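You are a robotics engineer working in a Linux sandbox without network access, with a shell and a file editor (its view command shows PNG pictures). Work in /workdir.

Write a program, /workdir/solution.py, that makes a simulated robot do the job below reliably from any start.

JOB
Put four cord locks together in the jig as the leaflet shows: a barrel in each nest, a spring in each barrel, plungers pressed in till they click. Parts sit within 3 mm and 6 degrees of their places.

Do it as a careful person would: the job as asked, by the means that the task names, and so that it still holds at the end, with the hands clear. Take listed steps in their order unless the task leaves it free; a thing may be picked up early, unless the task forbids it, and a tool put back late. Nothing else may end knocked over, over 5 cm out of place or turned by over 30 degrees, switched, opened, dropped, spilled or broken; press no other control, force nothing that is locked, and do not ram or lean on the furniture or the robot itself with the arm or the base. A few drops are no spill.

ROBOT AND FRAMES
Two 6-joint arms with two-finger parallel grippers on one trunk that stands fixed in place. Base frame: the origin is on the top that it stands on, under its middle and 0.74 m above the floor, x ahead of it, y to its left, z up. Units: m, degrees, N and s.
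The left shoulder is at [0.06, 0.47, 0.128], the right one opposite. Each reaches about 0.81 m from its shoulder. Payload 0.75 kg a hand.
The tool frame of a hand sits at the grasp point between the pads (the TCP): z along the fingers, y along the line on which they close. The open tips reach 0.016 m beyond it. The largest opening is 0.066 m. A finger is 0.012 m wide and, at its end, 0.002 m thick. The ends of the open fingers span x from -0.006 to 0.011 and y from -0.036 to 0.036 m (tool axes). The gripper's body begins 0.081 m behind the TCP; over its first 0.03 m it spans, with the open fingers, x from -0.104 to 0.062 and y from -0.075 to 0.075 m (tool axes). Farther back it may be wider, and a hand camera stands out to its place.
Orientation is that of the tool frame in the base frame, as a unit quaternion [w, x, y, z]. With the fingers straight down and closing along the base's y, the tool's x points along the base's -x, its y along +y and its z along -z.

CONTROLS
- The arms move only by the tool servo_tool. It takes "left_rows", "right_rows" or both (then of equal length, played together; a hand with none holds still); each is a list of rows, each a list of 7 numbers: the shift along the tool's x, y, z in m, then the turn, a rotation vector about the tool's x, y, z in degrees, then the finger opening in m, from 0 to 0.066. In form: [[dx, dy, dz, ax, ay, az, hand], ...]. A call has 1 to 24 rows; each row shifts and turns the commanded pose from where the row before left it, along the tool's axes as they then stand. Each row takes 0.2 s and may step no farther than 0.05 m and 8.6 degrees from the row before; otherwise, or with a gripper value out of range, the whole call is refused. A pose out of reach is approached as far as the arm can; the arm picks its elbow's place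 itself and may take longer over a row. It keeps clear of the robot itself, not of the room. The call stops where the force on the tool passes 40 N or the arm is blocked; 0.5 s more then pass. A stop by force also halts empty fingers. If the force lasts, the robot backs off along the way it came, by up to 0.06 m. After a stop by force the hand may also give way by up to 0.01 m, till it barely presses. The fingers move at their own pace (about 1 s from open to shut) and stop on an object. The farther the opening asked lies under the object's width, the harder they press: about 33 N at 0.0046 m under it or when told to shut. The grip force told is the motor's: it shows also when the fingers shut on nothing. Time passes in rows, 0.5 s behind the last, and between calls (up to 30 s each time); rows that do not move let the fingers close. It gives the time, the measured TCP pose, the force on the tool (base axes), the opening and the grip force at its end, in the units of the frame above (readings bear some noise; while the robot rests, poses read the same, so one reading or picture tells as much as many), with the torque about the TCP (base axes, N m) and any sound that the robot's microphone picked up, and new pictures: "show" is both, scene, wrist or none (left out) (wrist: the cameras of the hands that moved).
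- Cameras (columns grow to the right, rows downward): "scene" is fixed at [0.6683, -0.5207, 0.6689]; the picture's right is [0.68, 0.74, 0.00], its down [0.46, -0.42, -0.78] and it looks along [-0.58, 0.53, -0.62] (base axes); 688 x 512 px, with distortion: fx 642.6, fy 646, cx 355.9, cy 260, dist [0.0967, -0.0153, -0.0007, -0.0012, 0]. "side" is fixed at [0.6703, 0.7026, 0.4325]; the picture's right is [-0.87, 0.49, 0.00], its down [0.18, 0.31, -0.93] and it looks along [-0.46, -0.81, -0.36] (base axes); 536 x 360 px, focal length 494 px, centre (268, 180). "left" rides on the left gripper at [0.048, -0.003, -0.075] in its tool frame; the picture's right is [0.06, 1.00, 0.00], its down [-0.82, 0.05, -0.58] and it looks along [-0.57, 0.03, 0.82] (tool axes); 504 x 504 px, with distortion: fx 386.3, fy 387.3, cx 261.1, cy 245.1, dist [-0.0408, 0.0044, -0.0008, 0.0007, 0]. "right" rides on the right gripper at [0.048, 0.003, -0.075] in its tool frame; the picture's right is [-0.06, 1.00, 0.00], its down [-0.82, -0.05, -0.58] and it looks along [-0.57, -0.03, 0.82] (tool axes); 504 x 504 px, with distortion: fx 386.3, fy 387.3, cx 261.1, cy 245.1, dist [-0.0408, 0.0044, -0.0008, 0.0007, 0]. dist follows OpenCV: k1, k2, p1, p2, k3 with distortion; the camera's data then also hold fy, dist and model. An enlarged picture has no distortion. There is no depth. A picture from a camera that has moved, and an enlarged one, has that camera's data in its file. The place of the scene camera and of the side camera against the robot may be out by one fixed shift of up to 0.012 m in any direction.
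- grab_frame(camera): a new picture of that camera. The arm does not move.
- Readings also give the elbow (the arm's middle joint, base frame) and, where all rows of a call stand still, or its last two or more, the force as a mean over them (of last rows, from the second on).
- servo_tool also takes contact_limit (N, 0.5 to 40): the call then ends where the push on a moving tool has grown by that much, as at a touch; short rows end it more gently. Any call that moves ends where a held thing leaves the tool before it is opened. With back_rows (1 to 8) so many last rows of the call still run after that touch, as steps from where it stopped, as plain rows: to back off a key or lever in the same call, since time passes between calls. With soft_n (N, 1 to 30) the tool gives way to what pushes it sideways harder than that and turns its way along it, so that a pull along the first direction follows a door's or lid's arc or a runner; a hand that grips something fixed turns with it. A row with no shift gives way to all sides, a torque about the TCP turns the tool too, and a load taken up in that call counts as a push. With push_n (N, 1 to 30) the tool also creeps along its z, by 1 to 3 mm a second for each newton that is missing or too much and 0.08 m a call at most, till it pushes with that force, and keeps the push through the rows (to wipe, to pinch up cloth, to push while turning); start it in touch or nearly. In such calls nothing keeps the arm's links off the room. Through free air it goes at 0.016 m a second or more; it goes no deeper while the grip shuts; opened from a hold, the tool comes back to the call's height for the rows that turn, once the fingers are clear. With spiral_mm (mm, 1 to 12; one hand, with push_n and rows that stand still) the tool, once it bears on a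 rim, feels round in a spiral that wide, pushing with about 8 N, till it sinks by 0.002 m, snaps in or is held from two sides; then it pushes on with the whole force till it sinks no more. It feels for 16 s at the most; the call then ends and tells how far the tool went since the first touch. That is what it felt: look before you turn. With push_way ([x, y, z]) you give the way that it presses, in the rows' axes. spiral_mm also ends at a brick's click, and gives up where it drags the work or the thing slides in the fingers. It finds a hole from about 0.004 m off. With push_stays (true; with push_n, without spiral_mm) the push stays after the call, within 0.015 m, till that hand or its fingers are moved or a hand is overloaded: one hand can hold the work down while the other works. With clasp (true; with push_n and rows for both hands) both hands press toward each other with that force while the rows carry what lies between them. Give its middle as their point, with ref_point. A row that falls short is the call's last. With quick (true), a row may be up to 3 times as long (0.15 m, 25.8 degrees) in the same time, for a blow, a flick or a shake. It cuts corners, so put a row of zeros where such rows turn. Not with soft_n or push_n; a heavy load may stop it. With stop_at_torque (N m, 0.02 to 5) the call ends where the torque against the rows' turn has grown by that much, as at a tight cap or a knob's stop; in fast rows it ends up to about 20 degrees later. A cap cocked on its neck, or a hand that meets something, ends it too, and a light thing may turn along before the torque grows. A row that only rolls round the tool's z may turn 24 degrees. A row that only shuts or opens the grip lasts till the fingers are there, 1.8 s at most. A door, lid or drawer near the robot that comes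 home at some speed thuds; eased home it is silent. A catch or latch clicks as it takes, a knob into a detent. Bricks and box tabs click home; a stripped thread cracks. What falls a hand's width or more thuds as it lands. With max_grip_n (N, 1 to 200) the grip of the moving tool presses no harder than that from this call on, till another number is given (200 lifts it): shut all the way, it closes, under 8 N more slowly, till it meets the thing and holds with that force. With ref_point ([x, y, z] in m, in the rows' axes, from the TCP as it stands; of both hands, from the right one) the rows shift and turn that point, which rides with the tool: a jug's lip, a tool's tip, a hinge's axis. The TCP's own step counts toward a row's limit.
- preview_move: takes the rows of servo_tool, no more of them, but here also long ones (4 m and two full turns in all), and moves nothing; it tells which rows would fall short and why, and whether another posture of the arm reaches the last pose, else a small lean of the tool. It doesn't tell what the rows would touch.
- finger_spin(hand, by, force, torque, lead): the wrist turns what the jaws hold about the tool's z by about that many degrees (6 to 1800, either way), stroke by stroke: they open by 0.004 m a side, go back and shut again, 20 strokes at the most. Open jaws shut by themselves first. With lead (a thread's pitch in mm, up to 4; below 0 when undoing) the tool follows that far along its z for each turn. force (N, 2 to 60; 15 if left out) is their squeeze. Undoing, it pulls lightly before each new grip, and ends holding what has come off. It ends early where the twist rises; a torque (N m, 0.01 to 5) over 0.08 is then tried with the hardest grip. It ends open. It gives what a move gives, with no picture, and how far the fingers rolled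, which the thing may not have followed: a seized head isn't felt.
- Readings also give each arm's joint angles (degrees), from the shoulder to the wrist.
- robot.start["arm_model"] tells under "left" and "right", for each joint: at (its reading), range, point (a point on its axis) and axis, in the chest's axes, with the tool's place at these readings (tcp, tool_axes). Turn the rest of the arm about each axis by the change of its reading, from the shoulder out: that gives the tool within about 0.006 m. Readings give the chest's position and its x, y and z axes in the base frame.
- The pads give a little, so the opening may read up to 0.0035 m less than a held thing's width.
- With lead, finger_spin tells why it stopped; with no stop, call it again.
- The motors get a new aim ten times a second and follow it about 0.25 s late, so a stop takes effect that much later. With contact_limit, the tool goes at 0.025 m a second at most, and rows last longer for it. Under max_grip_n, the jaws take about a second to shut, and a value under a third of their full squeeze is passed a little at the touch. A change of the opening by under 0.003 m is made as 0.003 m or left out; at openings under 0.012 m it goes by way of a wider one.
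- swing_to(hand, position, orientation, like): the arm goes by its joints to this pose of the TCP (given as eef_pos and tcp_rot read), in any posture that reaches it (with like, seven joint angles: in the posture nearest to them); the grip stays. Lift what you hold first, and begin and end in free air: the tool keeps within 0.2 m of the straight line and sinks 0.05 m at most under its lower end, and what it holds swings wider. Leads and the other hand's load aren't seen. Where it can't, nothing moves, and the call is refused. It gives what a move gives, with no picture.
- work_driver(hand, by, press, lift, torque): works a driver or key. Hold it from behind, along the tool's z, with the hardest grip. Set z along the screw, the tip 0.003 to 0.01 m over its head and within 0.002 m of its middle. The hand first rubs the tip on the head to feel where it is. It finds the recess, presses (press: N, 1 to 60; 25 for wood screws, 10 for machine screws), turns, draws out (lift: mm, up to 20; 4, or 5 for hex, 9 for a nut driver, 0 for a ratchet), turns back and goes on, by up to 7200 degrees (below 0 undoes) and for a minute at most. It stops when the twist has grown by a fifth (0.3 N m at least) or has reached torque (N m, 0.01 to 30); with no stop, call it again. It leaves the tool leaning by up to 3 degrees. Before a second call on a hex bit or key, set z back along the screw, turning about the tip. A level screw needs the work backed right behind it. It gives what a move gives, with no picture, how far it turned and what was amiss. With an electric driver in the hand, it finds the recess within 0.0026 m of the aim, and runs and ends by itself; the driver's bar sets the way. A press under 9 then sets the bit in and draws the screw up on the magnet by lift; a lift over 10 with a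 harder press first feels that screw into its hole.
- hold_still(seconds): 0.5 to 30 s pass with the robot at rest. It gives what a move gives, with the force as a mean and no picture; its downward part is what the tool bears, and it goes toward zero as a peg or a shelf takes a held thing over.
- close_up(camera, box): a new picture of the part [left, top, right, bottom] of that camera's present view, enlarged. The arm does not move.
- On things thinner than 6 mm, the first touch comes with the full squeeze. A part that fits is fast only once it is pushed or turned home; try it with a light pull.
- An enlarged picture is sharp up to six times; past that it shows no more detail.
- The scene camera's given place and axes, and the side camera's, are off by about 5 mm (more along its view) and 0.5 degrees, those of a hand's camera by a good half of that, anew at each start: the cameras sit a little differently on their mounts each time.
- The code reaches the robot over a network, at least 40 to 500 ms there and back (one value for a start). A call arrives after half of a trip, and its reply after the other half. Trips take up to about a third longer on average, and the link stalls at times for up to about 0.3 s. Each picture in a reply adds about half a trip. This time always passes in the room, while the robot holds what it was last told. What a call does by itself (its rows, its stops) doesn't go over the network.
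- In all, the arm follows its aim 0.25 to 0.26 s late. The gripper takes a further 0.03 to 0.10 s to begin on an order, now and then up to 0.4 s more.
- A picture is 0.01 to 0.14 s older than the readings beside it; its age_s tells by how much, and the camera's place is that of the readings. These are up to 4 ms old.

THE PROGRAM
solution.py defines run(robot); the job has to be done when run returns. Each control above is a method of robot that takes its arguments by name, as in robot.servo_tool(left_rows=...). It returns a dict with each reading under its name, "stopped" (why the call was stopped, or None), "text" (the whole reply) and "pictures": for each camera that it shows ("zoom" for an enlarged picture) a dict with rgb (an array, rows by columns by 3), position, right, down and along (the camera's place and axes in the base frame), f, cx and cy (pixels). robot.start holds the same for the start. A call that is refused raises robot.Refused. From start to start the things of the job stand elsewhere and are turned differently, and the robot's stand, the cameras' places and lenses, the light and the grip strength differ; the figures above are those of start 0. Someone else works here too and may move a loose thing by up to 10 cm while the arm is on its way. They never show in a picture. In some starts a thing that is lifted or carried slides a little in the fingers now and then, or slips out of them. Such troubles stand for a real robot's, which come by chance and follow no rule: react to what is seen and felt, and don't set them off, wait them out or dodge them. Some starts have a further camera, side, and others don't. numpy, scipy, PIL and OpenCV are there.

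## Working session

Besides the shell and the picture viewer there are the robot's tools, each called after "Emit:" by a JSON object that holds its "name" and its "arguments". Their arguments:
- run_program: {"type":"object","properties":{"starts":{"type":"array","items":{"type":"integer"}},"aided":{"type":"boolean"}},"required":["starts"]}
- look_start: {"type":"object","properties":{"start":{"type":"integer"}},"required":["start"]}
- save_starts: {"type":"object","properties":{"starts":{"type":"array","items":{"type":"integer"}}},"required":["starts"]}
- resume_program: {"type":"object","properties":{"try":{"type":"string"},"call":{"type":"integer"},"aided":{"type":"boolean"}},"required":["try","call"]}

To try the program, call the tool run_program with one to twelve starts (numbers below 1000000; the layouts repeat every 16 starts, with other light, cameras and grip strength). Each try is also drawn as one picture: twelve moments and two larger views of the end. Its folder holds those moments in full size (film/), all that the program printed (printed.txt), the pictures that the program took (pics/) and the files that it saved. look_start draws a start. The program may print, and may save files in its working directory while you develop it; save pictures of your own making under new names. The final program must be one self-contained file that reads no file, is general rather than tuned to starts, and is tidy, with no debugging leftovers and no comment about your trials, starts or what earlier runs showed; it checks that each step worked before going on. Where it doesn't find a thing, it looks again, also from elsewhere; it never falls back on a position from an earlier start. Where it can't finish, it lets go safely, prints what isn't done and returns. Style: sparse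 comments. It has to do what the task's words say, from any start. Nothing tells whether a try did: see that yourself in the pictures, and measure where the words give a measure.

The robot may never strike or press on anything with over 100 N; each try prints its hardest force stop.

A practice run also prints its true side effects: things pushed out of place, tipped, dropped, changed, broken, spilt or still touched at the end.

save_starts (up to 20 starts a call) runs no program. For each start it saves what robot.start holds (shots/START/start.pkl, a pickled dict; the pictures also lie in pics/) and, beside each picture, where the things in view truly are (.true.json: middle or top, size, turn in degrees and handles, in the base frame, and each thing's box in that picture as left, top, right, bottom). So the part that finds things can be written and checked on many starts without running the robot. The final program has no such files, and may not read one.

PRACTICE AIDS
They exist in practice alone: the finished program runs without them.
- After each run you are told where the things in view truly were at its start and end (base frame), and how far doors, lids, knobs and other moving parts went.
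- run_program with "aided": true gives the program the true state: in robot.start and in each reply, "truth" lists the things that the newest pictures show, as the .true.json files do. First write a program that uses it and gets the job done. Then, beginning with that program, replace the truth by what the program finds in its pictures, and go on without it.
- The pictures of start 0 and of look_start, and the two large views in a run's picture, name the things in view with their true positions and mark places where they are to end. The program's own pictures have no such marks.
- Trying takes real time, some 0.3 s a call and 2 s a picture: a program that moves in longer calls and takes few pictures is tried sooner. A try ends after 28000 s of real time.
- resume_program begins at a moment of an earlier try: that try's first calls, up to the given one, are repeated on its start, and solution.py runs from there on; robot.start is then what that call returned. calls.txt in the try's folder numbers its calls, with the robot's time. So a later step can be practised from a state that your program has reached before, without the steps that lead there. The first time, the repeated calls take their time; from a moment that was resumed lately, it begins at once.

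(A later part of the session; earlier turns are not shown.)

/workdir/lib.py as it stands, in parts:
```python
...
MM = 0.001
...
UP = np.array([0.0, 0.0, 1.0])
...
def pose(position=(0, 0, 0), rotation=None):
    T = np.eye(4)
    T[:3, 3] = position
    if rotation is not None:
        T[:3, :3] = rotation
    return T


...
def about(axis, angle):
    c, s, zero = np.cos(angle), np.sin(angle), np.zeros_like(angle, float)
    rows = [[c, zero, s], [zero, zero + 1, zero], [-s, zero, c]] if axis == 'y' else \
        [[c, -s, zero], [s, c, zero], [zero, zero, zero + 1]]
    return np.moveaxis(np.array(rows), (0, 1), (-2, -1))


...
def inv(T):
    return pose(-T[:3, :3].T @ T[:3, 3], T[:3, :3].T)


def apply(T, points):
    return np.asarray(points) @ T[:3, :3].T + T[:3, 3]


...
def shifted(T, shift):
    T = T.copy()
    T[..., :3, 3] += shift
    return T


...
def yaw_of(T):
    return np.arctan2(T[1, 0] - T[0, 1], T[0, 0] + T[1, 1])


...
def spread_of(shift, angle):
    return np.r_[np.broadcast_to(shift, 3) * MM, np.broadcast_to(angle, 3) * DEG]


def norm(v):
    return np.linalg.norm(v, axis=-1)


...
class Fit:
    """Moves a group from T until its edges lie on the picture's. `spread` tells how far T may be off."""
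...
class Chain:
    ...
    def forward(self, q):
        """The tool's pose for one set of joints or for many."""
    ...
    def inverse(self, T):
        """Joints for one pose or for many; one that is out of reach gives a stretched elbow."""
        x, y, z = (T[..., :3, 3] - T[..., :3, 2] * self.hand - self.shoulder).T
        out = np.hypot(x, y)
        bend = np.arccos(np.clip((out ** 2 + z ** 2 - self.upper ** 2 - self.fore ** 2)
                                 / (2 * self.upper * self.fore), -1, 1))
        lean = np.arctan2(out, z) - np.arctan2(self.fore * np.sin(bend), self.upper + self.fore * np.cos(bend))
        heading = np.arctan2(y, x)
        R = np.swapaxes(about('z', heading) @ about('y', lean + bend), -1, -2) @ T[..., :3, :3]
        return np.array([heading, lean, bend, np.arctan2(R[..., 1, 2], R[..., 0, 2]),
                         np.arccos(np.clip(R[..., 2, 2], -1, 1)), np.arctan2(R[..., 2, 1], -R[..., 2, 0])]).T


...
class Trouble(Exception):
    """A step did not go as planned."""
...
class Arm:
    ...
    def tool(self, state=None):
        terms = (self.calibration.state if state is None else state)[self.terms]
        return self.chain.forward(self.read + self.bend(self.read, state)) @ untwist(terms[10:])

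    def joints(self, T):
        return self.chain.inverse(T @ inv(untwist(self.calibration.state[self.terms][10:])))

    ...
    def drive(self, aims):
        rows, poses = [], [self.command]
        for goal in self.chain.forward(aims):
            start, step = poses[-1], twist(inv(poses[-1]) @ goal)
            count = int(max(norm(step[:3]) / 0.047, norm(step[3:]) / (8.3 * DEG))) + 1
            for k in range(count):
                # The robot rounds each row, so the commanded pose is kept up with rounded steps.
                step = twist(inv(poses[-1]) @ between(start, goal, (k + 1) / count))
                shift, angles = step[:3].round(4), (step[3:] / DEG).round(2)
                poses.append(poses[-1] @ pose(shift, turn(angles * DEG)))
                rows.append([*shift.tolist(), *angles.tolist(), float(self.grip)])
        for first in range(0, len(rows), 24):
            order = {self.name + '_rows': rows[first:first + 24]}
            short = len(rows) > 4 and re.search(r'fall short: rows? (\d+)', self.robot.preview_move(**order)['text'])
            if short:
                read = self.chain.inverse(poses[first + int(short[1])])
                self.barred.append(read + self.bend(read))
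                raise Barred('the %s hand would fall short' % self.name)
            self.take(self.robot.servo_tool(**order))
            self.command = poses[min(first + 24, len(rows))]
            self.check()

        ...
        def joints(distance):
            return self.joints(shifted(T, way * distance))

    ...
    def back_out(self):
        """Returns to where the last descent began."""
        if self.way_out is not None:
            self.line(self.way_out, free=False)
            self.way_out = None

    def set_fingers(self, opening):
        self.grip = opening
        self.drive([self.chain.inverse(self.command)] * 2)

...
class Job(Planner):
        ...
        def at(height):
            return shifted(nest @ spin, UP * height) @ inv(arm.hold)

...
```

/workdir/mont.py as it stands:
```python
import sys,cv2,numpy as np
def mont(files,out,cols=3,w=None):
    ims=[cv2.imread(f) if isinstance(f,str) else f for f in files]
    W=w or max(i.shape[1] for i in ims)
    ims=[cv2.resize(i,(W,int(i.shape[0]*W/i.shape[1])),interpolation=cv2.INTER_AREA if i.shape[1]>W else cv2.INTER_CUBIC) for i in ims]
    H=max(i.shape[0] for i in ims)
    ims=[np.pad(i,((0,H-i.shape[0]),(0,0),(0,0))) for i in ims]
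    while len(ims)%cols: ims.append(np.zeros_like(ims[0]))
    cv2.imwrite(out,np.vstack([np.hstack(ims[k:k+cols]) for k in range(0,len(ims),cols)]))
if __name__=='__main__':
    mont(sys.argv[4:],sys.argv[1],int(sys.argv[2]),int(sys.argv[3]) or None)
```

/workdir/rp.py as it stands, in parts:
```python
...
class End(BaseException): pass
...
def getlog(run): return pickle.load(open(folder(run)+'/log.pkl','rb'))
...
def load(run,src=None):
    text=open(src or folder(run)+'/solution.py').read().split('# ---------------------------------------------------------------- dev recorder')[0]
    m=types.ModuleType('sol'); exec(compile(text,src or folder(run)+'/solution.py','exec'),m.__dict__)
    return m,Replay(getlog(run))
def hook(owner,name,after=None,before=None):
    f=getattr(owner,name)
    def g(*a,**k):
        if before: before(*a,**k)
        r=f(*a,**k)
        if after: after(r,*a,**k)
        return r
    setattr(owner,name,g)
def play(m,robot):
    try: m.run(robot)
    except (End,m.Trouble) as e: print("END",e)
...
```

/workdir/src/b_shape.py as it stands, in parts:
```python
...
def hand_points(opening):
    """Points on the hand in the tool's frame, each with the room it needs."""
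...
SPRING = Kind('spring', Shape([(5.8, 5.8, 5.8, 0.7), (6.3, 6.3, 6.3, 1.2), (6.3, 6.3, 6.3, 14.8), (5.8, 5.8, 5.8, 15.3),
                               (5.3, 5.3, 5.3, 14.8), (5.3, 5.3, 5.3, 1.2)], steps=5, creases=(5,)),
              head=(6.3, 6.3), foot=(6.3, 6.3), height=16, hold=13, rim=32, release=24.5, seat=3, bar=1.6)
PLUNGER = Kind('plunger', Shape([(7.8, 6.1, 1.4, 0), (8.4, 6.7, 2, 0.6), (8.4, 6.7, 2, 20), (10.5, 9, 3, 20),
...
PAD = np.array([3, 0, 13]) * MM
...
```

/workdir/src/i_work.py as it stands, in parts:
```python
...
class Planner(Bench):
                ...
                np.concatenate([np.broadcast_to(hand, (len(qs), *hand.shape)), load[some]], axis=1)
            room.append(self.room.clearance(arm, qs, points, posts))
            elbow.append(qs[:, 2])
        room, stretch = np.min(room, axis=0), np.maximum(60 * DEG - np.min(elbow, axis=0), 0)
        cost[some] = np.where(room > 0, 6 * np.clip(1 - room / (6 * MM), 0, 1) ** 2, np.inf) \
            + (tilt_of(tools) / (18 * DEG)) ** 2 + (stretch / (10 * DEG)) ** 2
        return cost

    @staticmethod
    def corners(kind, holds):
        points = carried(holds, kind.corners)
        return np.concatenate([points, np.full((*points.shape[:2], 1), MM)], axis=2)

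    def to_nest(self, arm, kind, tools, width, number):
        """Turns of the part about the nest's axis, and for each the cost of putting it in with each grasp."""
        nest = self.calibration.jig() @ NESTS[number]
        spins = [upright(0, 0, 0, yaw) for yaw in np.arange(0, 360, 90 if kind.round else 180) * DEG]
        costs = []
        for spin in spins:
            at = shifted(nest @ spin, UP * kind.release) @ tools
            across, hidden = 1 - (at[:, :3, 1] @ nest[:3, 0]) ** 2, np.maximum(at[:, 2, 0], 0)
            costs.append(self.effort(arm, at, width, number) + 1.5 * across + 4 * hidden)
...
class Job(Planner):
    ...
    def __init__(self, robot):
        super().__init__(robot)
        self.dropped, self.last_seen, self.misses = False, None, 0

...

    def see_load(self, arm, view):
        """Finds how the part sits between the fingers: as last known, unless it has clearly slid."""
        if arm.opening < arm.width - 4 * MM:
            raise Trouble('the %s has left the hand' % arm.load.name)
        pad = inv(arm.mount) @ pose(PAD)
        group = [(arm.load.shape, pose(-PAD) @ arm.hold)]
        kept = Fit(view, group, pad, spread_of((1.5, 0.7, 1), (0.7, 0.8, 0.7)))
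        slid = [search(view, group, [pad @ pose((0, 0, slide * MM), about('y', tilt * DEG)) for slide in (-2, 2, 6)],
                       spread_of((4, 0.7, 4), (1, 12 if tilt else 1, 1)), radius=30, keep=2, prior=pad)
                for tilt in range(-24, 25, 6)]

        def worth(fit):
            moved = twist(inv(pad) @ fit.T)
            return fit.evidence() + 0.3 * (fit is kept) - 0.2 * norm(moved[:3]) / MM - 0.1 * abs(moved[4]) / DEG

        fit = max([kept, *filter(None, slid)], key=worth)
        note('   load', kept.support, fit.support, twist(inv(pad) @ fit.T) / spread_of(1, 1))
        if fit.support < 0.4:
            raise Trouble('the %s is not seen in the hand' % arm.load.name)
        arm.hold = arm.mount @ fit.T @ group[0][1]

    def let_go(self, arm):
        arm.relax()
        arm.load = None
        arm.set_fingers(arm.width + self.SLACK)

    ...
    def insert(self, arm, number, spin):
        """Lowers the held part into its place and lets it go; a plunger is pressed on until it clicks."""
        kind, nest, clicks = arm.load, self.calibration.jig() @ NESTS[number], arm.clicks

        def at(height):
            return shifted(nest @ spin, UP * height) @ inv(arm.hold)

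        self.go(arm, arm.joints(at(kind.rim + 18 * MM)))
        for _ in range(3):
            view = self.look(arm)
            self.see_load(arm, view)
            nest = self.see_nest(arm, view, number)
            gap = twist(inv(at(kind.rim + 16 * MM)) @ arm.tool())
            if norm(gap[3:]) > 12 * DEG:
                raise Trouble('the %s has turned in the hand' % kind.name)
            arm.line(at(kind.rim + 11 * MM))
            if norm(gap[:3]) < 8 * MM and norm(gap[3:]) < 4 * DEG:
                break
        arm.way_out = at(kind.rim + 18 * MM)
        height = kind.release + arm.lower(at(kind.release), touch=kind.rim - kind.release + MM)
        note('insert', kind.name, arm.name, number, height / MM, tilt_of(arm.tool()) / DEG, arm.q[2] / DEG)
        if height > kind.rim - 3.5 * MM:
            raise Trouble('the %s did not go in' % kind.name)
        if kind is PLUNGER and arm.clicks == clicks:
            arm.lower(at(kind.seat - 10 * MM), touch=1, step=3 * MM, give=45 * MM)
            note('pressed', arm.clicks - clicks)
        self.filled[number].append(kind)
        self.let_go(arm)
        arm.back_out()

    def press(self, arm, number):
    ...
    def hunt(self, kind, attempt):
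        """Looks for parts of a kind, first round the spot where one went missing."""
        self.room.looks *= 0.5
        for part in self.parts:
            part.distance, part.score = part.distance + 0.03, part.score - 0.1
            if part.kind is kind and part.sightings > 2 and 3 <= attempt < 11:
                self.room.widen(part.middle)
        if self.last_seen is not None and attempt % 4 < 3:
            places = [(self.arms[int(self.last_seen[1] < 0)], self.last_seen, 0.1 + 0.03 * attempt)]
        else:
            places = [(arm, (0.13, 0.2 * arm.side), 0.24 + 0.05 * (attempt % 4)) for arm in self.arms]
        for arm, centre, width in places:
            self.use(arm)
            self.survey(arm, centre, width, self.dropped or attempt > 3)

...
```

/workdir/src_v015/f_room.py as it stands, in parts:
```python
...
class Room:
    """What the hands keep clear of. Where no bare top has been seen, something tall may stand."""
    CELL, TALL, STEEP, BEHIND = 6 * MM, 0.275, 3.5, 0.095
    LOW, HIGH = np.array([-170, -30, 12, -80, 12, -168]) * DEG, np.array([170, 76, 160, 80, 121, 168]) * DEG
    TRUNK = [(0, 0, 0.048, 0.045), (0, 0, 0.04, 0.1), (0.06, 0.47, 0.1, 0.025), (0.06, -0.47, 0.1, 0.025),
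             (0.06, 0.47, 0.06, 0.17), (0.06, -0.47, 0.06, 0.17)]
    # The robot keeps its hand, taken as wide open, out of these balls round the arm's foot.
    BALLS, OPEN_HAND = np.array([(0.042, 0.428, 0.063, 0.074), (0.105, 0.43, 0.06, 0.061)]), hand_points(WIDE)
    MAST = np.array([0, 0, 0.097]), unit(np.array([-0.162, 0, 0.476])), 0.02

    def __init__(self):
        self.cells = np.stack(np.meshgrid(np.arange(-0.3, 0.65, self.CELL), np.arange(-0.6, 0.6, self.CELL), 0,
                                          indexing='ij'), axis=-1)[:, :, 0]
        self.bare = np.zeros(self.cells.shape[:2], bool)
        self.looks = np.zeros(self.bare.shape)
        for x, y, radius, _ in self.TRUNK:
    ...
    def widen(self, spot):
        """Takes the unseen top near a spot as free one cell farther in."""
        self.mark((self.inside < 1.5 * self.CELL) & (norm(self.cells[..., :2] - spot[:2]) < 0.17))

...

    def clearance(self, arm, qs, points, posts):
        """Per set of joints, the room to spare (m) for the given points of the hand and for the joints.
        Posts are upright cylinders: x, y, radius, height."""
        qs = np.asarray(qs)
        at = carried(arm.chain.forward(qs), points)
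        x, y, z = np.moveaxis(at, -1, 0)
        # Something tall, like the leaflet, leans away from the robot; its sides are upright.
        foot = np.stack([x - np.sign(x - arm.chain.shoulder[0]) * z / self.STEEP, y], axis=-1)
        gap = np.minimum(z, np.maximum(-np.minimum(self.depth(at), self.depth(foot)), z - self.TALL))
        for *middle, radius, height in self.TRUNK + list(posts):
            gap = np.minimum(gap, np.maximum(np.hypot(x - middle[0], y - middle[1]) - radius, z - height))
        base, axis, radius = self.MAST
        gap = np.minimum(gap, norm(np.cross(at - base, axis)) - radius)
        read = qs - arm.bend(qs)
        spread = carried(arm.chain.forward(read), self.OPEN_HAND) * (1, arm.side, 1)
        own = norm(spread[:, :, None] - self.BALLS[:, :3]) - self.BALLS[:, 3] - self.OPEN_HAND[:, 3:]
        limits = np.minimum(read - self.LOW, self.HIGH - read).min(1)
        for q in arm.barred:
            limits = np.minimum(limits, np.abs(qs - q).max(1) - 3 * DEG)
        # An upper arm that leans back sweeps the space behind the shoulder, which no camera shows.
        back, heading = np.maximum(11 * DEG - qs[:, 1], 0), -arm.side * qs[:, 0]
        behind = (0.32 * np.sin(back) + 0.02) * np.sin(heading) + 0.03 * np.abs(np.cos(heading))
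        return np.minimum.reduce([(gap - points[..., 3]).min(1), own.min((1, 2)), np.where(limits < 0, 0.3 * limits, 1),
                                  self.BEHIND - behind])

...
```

```bash
cd /workdir && cat tmp/ev3.txt; cat > tmp/hold2.py <<'E'
from rp import *
import lib as m
D=sum([pickle.load(open(f,'rb')) for f in sorted(glob.glob('tmp/hold_*.pkl'))],[])
K={'barrel':m.BARREL,'spring':m.SPRING,'plunger':m.PLUNGER}
def errors(d,hold):
    k=K[d['kind']]; B=int(d['run'].split('start')[1])%16 in (1,2,4,5,8,9,12)
    ys=np.array([-0.044,0.012,0.068,0.124] if B else [-0.074,-0.018,0.038,0.094]); y=ys[np.abs(ys-d['nest'][1,3]).argmin()]
    true=np.array([0.124 if B else 0.126,y,0.01])
    E=[]
    for tool,c,*_ in d['steps']:
        if c[2]>0.01+k.rim+k.height/2+0.0005 and c[2]<0.01+k.rim+k.height/2+0.03:
            p=m.apply(m.inv(d['nest'])@tool@hold,k.middle); p=m.about('z',m.yaw_of(d['nest']))@p
            E.append(tool[:3,:3].T@(c-true-p))
    return np.mean(E,0)*1000 if E else np.full(3,np.nan)
if __name__=='__main__':
  for kind in K:
    A=[]
    for d in D:
        if d['kind']==kind:
            a,b=errors(d,d['first']),errors(d,d['post']); A.append(np.r_[a,b])
            print(kind[:3],d['run'][9:],d['n'],d['arm'][0],a.round(1),b.round(1))
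    A=np.array(A); print(kind,'mean',np.nanmean(A,0),'sd',np.nanstd(A,0))
E
./py tmp/hold2.py
```

```text
bar 0 107 r [-0.1  0.  -1.2] [-0.2  0.2 -1.1]
bar 0 147 r [-0. -0. -0.] [ 0.3  0.1 -0.5]
bar 0 162 r [ 0.1 -0.3 -0.3] [ 0.3 -0.1 -0.6]
bar 0 202 r [ 1.1  0.2 -2.3] [ 0.8  0.3 -1.2]
bar 0 239 r [-0.  0. -1.] [ 0.1  0.2 -0.8]
bar 2 114 l [ 0.4  0.3 -0.1] [ 0.7  0.3 -0.6]
bar 2 153 l [-0.1  0.5 -1. ] [ 0.4  0.5 -1.1]
bar 2 194 l [-0.9  0.1 -0.5] [-0.8 -0.1 -0.6]
bar 2 236 l [ 0.9  0.8 -0.5] [ 0.7  0.8 -1.7]
bar 5 111 l [ 0.4 -0.1  0.9] [ 0.5 -0.1 -0.7]
bar 5 149 l [-0.2  0.2 -0.8] [ 0.1  0.2 -0.9]
bar 5 191 l [0.3 0.1 2.2] [ 1.3  0.1 -0.9]
bar 5 271 l [ 0.3 -0.2 -0.7] [ 0.4 -0.2 -0.5]
bar 8 109 l [ 0.4 -0.  -0.9] [ 0.6  0.1 -0.8]
bar 8 126 l [ 0.2 -0.1 -0.5] [ 0.4 -0.  -0.6]
bar 8 165 l [ 0.6 -0.2 -0.9] [ 0.5 -0.1 -1.1]
bar 8 207 l [-0.3  0.1 -0.9] [-0.3  0.2  0. ]
bar 8 247 l [ 0.4 -0.3  0. ] [ 0.7 -0.4  0.2]
bar 9 149 l [-0.6 -0.2  1.6] [ 0.7 -0.2 -0.7]
bar 9 186 l [ 0.1 -0.3 -1. ] [ 0.3 -0.3 -1.2]
bar 9 223 l [ 0.1 -0.  -0.1] [ 0.1 -0.1 -0.8]
bar 9 260 l [ 0.2 -0.6 -1.5] [ 0.3 -0.8  0.5]
barrel mean [ 0.15  0.01 -0.43  0.37  0.01 -0.71] sd [0.44 0.3  0.95 0.43 0.32 0.47]
spr 0 280 l [ 0.  -0.1  0.1] [ 0.3 -0.3 -0.4]
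spr 0 283 l [ 0.1 -0.2  0.5] [ 0.1 -0.4  0.4]
spr 0 328 r [ 0.7  0.3 -1.5] [ 0.5  0.3 -0.6]
spr 0 366 r [ 0.4  0.1 -2. ] [-0.4  0.1  0.1]
spr 0 442 r [-0.5  0.1 -2. ] [-0.7  0.3 -2.2]
spr 0 445 r [-0.6 -0.3 -1.3] [-0.8 -0.2 -1.6]
spr 2 274 l [ 0.2 -0.6 -1.8] [ 2.1 -0.7 -4.4]
spr 2 290 l [ 0.4 -0.6 -1.8] [ 2.4 -0.7 -4.6]
spr 2 328 l [ 0.5  0.4 -0.7] [ 0.5  0.3 -1.1]
spr 2 369 l [-0.5  0.  -2.2] [-0.5 -0.   0.3]
spr 2 407 l [-0.2 -0.7 -0.4] [-0.  -0.7 -0.7]
spr 5 314 l [ 0.4  0.2 -1.5] [ 0.6  0.1 -0.7]
spr 5 352 l [ 0.   0.2 -1.8] [ 0.4  0.2 -1.7]
spr 5 391 l [ 0.1  0.2 -1.8] [ 0.3  0.2 -1.8]
spr 5 473 l [-0.2 -0.6 -1.9] [-1.  -0.7  0.8]
spr 8 286 l [ 0.   0.3 -0.3] [0.1 0.6 0. ]
spr 8 301 l [ 0.  -0.3 -0.2] [-0.   0.2  0.4]
spr 8 340 l [ 0.9 -0.1 -1.9] [ 1.1 -0.2 -1.8]
spr 8 383 l [-0.3  0.7 -0.4] [ 0.4  0.7 -0.1]
spr 8 430 l [ 0.3 -0.6 -1. ] [ 0.6 -0.6 -1.1]
spr 9 298 l [ 0.5  0.2 -1.4] [ 0.9  0.3 -1.3]
spr 9 337 l [ 1.1  0.5 -0.7] [0.7 0.4 0.1]
spr 9 376 l [ 0.3  0.  -1.3] [ 0.6 -0.1 -1. ]
spr 9 414 l [ 1.2  0.3 -2. ] [ 0.6  0.  -1.1]
spring mean [ 0.19 -0.02 -1.22  0.36 -0.04 -1.01] sd [0.47 0.37 0.75 0.78 0.42 1.32]
plu 0 487 l [-0.9 -0.5 -0.7] [-0.7 -0.7 -0.6]
plu 0 531 l [-0.1 -0.4 -0.3] [-0.1 -0.4 -0.3]
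plu 0 576 l [-0.8 -0.4  0.1] [-0.9 -0.4  0. ]
plu 0 620 l [-0.5  0.4  0.8] [-0.3  0.4  0.7]
plu 2 453 r [-0.6 -0.3  0.1] [-0.1 -0.2  0.5]
plu 5 514 l [ 0.9  0.2 -3.3] [ 0.4  0.3 -0.9]
plu 5 566 r [-0.1 -0.  -0.7] [-0.3  0.  -0.5]
plu 5 618 r [-0.2  0.4  0.9] [0.3 0.5 0.6]
plu 5 664 r [0.1 0.2 0.4] [0.5 0.3 0.1]
plu 8 475 r [-1.3 -0.3 -1.5] [-1.1 -0.2 -0.7]
plu 8 521 r [ 0.4 -0.2  1.2] [ 0.  -0.1  2. ]
plu 8 537 r [0.8 0.3 1.6] [0.3 0.3 2.4]
plu 8 578 r [-0.4 -0.3 -0.5] [ 0.  -0.1 -0.4]
plu 8 593 r [-0.2 -0.3 -0.7] [ 0.4 -0.  -0.9]
plu 8 638 r [ 0.3  0.2 -1.9] [-0.   0.3 -0.5]
plu 9 459 r [-0.4 -0.5 -0.8] [-0.5 -0.4  0.3]
plu 9 527 r [-0.6 -0.4  1. ] [ 0.  -0.1 -0.5]
plu 9 543 r [-0.8 -0.   0.9] [-0.1  0.2 -0.8]
plu 9 611 r [-0.5 -0.1  1.3] [-0.5 -0.   1.5]
plu 9 658 r [-0.1 -0.3  0.4] [-0.6 -0.2  1.4]
plunger mean [-0.25 -0.11 -0.08 -0.17 -0.03  0.17] sd [0.53 0.3  1.2  0.44 0.31 0.96]
```

```bash
cd /workdir && python3 - <<'E'
def sub(p,pairs):
    s=open(p).read()
    for a,b in pairs:
        assert s.count(a)==1,(p,a,s.count(a))
        s=s.replace(a,b)
    open(p,'w').write(s)
sub('src/b_shape.py',[("release=24.5","release=23.5")])
sub('src/i_work.py',[
("""        pad = inv(arm.mount) @ pose(PAD)
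        group = [(arm.load.shape, pose(-PAD) @ arm.hold)]
        kept = Fit(view, group, pad, spread_of((1.5, 0.7, 1), (0.7, 0.8, 0.7)))
""","""        down = -arm.tool()[2, :3]
        pad = inv(arm.mount) @ pose(PAD, about('y', np.arctan2(down[0], down[2])))
        group = [(arm.load.shape, inv(arm.mount @ pad) @ arm.hold)]
        # A coil's outline tells its distance poorly, so a spring is taken to slide only downward.
        level = 0.15 if arm.load is SPRING else 1.5
        kept = Fit(view, group, pad, spread_of((level, 0.7, 1), (0.7, 0.8, 0.7)))
"""),
("spread_of((4, 0.7, 4), (1, 12 if tilt else 1, 1))","spread_of((2 * level, 0.7, 4), (1, 12 if tilt else 1, 1))"),
("""        self.filled[number].append(kind)
        self.let_go(arm)
        arm.back_out()
""","""        self.check_grip(arm)
        self.let_go(arm)
        if kind is SPRING:
            arm.set_fingers(0)
            if arm.opening > arm.width / 2:
                arm.load, arm.hold = kind, inv(arm.tool()) @ shifted(nest @ spin, UP * height)
                raise Trouble('the spring has not dropped')
        self.filled[number].append(kind)
        arm.back_out()
"""),
("""        if arm.opening < arm.width - 4 * MM:
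            raise Trouble('the %s has left the hand' % arm.load.name)
        down =""","""        self.check_grip(arm)
        down ="""),
("""    def see_load(self, arm, view):""","""    @staticmethod
    def check_grip(arm):
        if arm.opening < arm.width - 4 * MM:
            raise Trouble('the %s has left the hand' % arm.load.name)

    def see_load(self, arm, view):"""),
])
E
./build.sh; cat tmp/ev3.txt; cat > tmp/fs.py <<'E'
from rp import *
import sys
log=getlog(sys.argv[1])
for n,(nm,k,r) in enumerate(log):
    t=r if isinstance(r,str) else r.get('text','')
    if 'fall short' in t or 'out of reach' in t or isinstance(r,str) or r.get('stopped'): print(n,nm,t[:420].replace('\n',' '))
E
./py tmp/fs.py 015_start2; grep -n -B12 'fell short' runs/015_start2/notes.txt | cut -c1-100
```

```text
1574 lib.py
633 servo_tool time_s: 962.5 left_eef_pos: [0.3565, 0.4427, 0.3181] left_tcp_rot: [-0.015, -0.037, 0.999, -0.001] left_ft_force: [0.1, 0.2, 1.1] left_wrist_torque: [0.03, -0.02, 0.04] left_opening: 0.0244 left_gripper_force: 0.1 left_joint angles: [5.0, -8.3, 0.0, 81.9, 0.4, 108.1, 9.3] left_elbow: [0.0761, 0.4689, 0.4331] right_eef_pos: [-0.0249, -0.0799, 0.0342] right_tcp_rot: [-0.355, 0.276, 0.886, 0.119] right_ft_force: [1.2, -
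232-fill plunger 2 []
233-fill plunger 2 []
234-fill plunger 2 []
235-fill plunger 2 []
236-fill plunger 2 []
237-fill plunger 2 []
238-fill plunger 2 []
239-fill plunger 2 [16.24]
240-   lower 30.6 0.5 [-0.31  0.09] 0.299 [ 0.3 -7.   4.5]
241-   lower 26.4 0.4 [0.45 0.17] 0.1871 [ -1.1 -10.9   2.5]
242-   lower 22.4 0.4 [ 0.5  -0.24] 0.5834 [-0.4 -7.6  3.6]
243-   lower 18.4 0.4 [-0.65 -0.4 ] 0.3342 [ 0.3 -8.6  4.2]
244:TROUBLE the right hand fell short
```

```bash
cd /workdir && cat > tmp/fs2.py <<'E'
from rp import *
m,robot=load('015_start2'); m.note=lambda *a:None
print(robot.log[633][2]['text'][420:])
def bef(s):
    if robot.n>=633:
        pickle.dump(dict(bare=s.room.bare,looks=s.room.looks,state=s.calibration.state,parts=[(p.kind.name,p.T) for p in s.parts],barred=[a.barred for a in s.arms],read=[a.read for a in s.arms],cmd=cmd[-1]),open('tmp/mast.pkl','wb')); raise End('ok')
cmd=[]
hook(m.Job,'recover',before=bef); hook(m.Arm,'drive',before=lambda s,aims:cmd.append(aims[-1]))
play(m,robot)
E
OMP_NUM_THREADS=1 ./py tmp/fs2.py; cat >> tmp/mast2.py <<'E'
for name,q in (('read',d['read'][1]),('cmd',d['cmd'])):
  for w in (0.066,0.036):
    T=arm.chain.forward(q); pts=m.hand_points(w); at=m.apply(T,pts[:,:3]); x,y,z=at.T; b,ax,r=room.MAST
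    mast=m.norm(np.cross(at-b,ax))-r-pts[:,3]; tr=np.maximum(np.hypot(x,y)-0.048,z-0.045)-pts[:,3]; tr2=np.maximum(np.hypot(x,y)-0.04,z-0.1)-pts[:,3]
    print(name,w,T[:3,3]*1000,'mast %.0f base %.0f col %.0f'%(mast.min()*1e3,tr.min()*1e3,tr2.min()*1e3),pts[mast.argmin()]*1e3,pts[tr.argmin()]*1e3)
E
./py tmp/mast2.py | cut -c1-150; cat tmp/ev3.txt
```

```text
5.1, 3.9]
right_wrist_torque: [-0.1, 0.23, 0.28]
right_opening: 0.0325
right_gripper_force: 0.1
right_joint angles: [84.9, 11.8, 0.0, 128.8, 73.0, 38.6, 59.7]
right_elbow: [0.0711, -0.3512, 0.4099]
right hand out of reach, approached as far as the arm can: row 1 (row 1: the arm would meet the robot's body; short by 0.003 m and 0.0 degrees)
right joints allow a turn about the tool's z of: [0.0, -160.0]
chest position: [0.0002, -0.0001, 0.128]
chest axes: [[1.0, 0.0, 0.0], [0.0, 1.0, 0.0], [0.0, 0.0, 1.0]]
END ok
[('plunger', array([-41.41, -65.19,  12.72]), np.float64(53.70991549016743), np.True_)]
[[], [array([1.46, 0.39, 2.06, 1.31, 0.71, 1.03])]] [-1.27 -0.83  0.28  2.1   1.8  -0.96]
dir [-0.47 -0.63  0.62] t 52 q [126.  30. 112. -75.  51. 130.] all -53 map -52 mast 45 trunk 24 z 16 [-0.16 -0.13  0.08]
dir [-0.43 -0.58  0.7 ] t 46 q [124.  28. 111. -67.  47. 121.] all -45 map -45 mast 30 trunk 24 z 16 [-0.16 -0.13  0.09]
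dir [-0.38 -0.52  0.77] t 40 q [121.  27. 109. -58.  45. 111.] all -37 map -37 mast 15 trunk 24 z 16 [-0.15 -0.12  0.1 ]
dir [-0.32 -0.43  0.85] t 32 q [118.  26. 106. -44.  43.  96.] all -25 map -25 mast -4 trunk 24 z 17 [-0.15 -0.11  0.12]
dir [ 0.63 -0.47  0.62] t 52 q [  84.   26.  119.   87.   43. -133.] all -28 map 52 mast 21 trunk 1 z 16 [-0.06 -0.08  0.02]
dir [ 0.58 -0.42  0.7 ] t 46 q [  86.   24.  116.   77.   38. -121.] all -5 map 51 mast 15 trunk -5 z 16 [-0.06 -0.08  0.02]
dir [ 0.52 -0.38  0.77] t 40 q [  89.   23.  114.   64.   35. -107.] all -6 map 51 mast 8 trunk -6 z 16 [-0.06 -0.08  0.02]
dir [ 0.43 -0.31  0.85] t 32 q [ 92.  23. 110.  46.  35. -87.] all -9 map 51 mast -1 trunk -9 z 17 [-0.06 -0.08  0.02]
dir [ 0.33 -0.24  0.91] t 24 q [ 96.  24. 105.  29.  38. -69.] all -11 map 36 mast -10 trunk -11 z 17 [-0.1  -0.05  0.16]
dir [-0.52  0.38  0.76] t 40 q [114.  57.  56. -19. 103. -28.] all -84 map -83 mast -2 trunk -10 z 17 [-0.19  0.01  0.06]
dir [-0.58  0.43  0.69] t 46 q [115.  61.  50. -22. 110. -29.] all -91 map -90 mast 8 trunk -8 z 5 [-0.19  0.02  0.04]
dir [-0.64  0.47  0.61] t 52 q [115.  65.  45. -25. 116. -30.] all -96 map -96 mast 18 trunk -3 z -10 [-0.19  0.02  0.02]
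dir [-0.08 -0.11  0.99] t 8 q [ 108.   28.   94.   -8.   53. -121.] all -14 map -14 mast -5 trunk 5 z 19 [-0.13 -0.15  0.11]
dir [-0.16 -0.22  0.96] t 16 q [ 111.   27.   99.  -19.   47. -111.] all -27 map -26 mast 10 trunk 11 z 18 [-0.14 -0.16  0.09]
dir [-0.24 -0.33  0.91] t 24 q [115.  26. 103. -31.  44. -97.] all -34 map -34 mast 22 trunk 14 z 18 [-0.14 -0.16  0.07]
dir [-0.32 -0.43  0.85] t 32 q [119.  26. 106. -45.  43. -82.] all -42 map -42 mast 35 trunk 22 z 17 [-0.16 -0.18  0.08]
dir [-0.38 -0.52  0.77] t 40 q [122.  27. 109. -59.  44. -67.] all -52 map -52 mast 49 trunk 23 z 17 [-0.16 -0.19  0.06]
dir [-0.43 -0.58  0.7 ] t 46 q [125.  28. 111. -68.  47. -57.] all -59 map -59 mast 60 trunk 23 z 6 [-0.16 -0.19  0.04]
dir [-0.47 -0.63  0.62] t 52 q [127.  31. 113. -76.  51. -48.] all -64 map -64 mast 64 trunk 23 z -9 [-0.16 -0.19  0.02]
dir [-0.64  0.47  0.61] t 52 q [115.  64.  46. -25. 116. 150.] all -77 map -77 mast 4 trunk -7 z 16 [-0.21  0.02  0.14]
dir [-0.58  0.43  0.69] t 46 q [114.  60.  52. -22. 109. 151.] all -61 map -61 mast 3 trunk -8 z 16 [-0.2   0.02  0.16]
dir [-0.52  0.38  0.76] t 40 q [113.  55.  57. -19. 103. 151.] all -49 map -49 mast -7 trunk -10 z 16 [-0.16 -0.05  0.1 ]
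dir [ 0.33 -0.24  0.91] t 24 q [ 95.  24. 106.  30.  38. 109.] all -10 map 50 mast -5 trunk -10 z 18 [-0.06 -0.08  0.02]
dir [ 0.43 -0.31  0.85] t 32 q [ 91.  23. 111.  47.  35.  91.] all -6 map 50 mast 5 trunk -7 z 17 [-0.06 -0.08  0.02]
dir [ 0.52 -0.38  0.77] t 40 q [ 88.  24. 115.  65.  36.  71.] all -6 map 51 mast 13 trunk -6 z 17 [-0.06 -0.08  0.02]
dir [ 0.58 -0.42  0.7 ] t 46 q [ 86.  25. 117.  78.  39.  57.] all 1 map 51 mast 20 trunk 0 z 6 [-0.06 -0.08  0.02]
dir [ 0.63 -0.47  0.62] t 52 q [ 83.  27. 119.  88.  43.  45.] all -32 map 51 mast 23 trunk -0 z -9 [-0.06 -0.08  0.03]
read 0.066 [-24.9 -79.9  34.2] mast 15 base -5 col -3 [ 20.  58. -40.   7.] [12. 42.  0.  3.]
read 0.036 [-24.9 -79.9  34.2] mast 26 base 4 col 7 [ 20.  43. -40.   7.] [12. 27.  0.  3.]
cmd 0.066 [-26.9  -75.56  34.15] mast 11 base -7 col -7 [ 20.  58. -40.   7.] [ 8.5 35.5 15.5  1. ]
cmd 0.036 [-26.9  -75.56  34.15] mast 22 base 1 col 3 [ 20.  43. -40.   7.] [12. 27.  0.  3.]
```

```bash
cd /workdir && python3 - <<'E'
def sub(p,pairs):
    s=open(p).read()
    for a,b in pairs:
        assert s.count(a)==1,(p,a,s.count(a))
        s=s.replace(a,b)
    open(p,'w').write(s)
sub('src/f_room.py',[
("""        for *middle, radius, height in self.TRUNK + list(posts):
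            gap = np.minimum(gap, np.maximum(np.hypot(x - middle[0], y - middle[1]) - radius, z - height))
""","""        gap = np.minimum(gap, self.beside(at, self.TRUNK + list(posts)))
"""),
("""        own = norm(spread[:, :, None] - self.BALLS[:, :3]) - self.BALLS[:, 3] - self.OPEN_HAND[:, 3:]
""","""        own = np.minimum((norm(spread[:, :, None] - self.BALLS[:, :3]) - self.BALLS[:, 3]).min(2),
                         self.beside(spread, self.TRUNK[:2]) + MM) - self.OPEN_HAND[:, 3]
"""),
("own.min((1, 2))","own.min(1)"),
("    # The robot keeps its hand, taken as wide open, out of these balls round the arm's foot.\n","    # The robot keeps its hand, taken as wide open, off its trunk and out of these balls round the arm's foot.\n"),
("""    def clearance(self, arm, qs, points, posts):
        \"\"\"Per set of joints, the room to spare (m) for the given points of the hand and for the joints.
        Posts are upright cylinders: x, y, radius, height.\"\"\"
""","""    @staticmethod
    def beside(points, posts):
        \"\"\"How far each point is from the nearest of some upright cylinders: x, y, radius, height.\"\"\"
        x, y, z = np.moveaxis(points, -1, 0)
        return np.min([np.maximum(np.hypot(x - a, y - b) - radius, z - height) for a, b, radius, height in posts], axis=0)

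    def clearance(self, arm, qs, points, posts):
        \"\"\"Per set of joints, the room to spare (m) for the given points of the hand and for the joints.\"\"\"
"""),
])
sub('src/i_work.py',[("""            if part.kind is kind and part.sightings > 2 and 3 <= attempt < 11:
                self.room.widen(part.middle)
""","""            if part.kind is kind and part.sightings > 2 and attempt > 2 and self.ventures < 7:
                self.room.widen(part.middle)
                self.ventures += 1
"""),("self.dropped, self.last_seen, self.misses = False, None, 0","self.dropped, self.last_seen, self.misses, self.ventures = False, None, 0, 0")])
E
./build.sh; cat tmp/ev3.txt; OMP_NUM_THREADS=1 ./py tmp/t.py; cat tmp/ev3.txt
```

```text
1580 lib.py
0 
1 b3l(-1,338) 1.8/4.9 t24
2 b2l(43,290) 0.8/3.4 t16 | b3l(-6,318) 1.8/4.9 t24 | p3r(237,-164) 1.8/3.8 t-24 | p NONE [array([-43., -66.])]
3 p3l(27,289) 0.8/3.4 t16
4 b2l(40,293) 0.8/3.4 t16 | b3l(87,344) 3.2/6.8 t32
5 b3l(140,339) 1.8/3.3 t-24 | p3r(89,-144) 1.8/3.8 t-24
6 
7 
8 b2l(32,321) 1.8/4.9 t24 | b3l(134,342) 1.8/4.9 t24 | p3l(200,-129) 2.3/3.3 t-24
9 b3l(124,342) 1.8/4.9 t24 | p3r(193,-171) 1.8/3.8 t-24
10 
11 s0r(-26,-71) 1.8/3.8 t24
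12 b2l(-9,332) 1.8/4.9 t24 | b3l(105,343) 1.8/4.9 t24 | p3r(250,-125) 1.8/3.8 t-24
13 
14 p3l(143,314) 1.1/3.4 t16
15 
```

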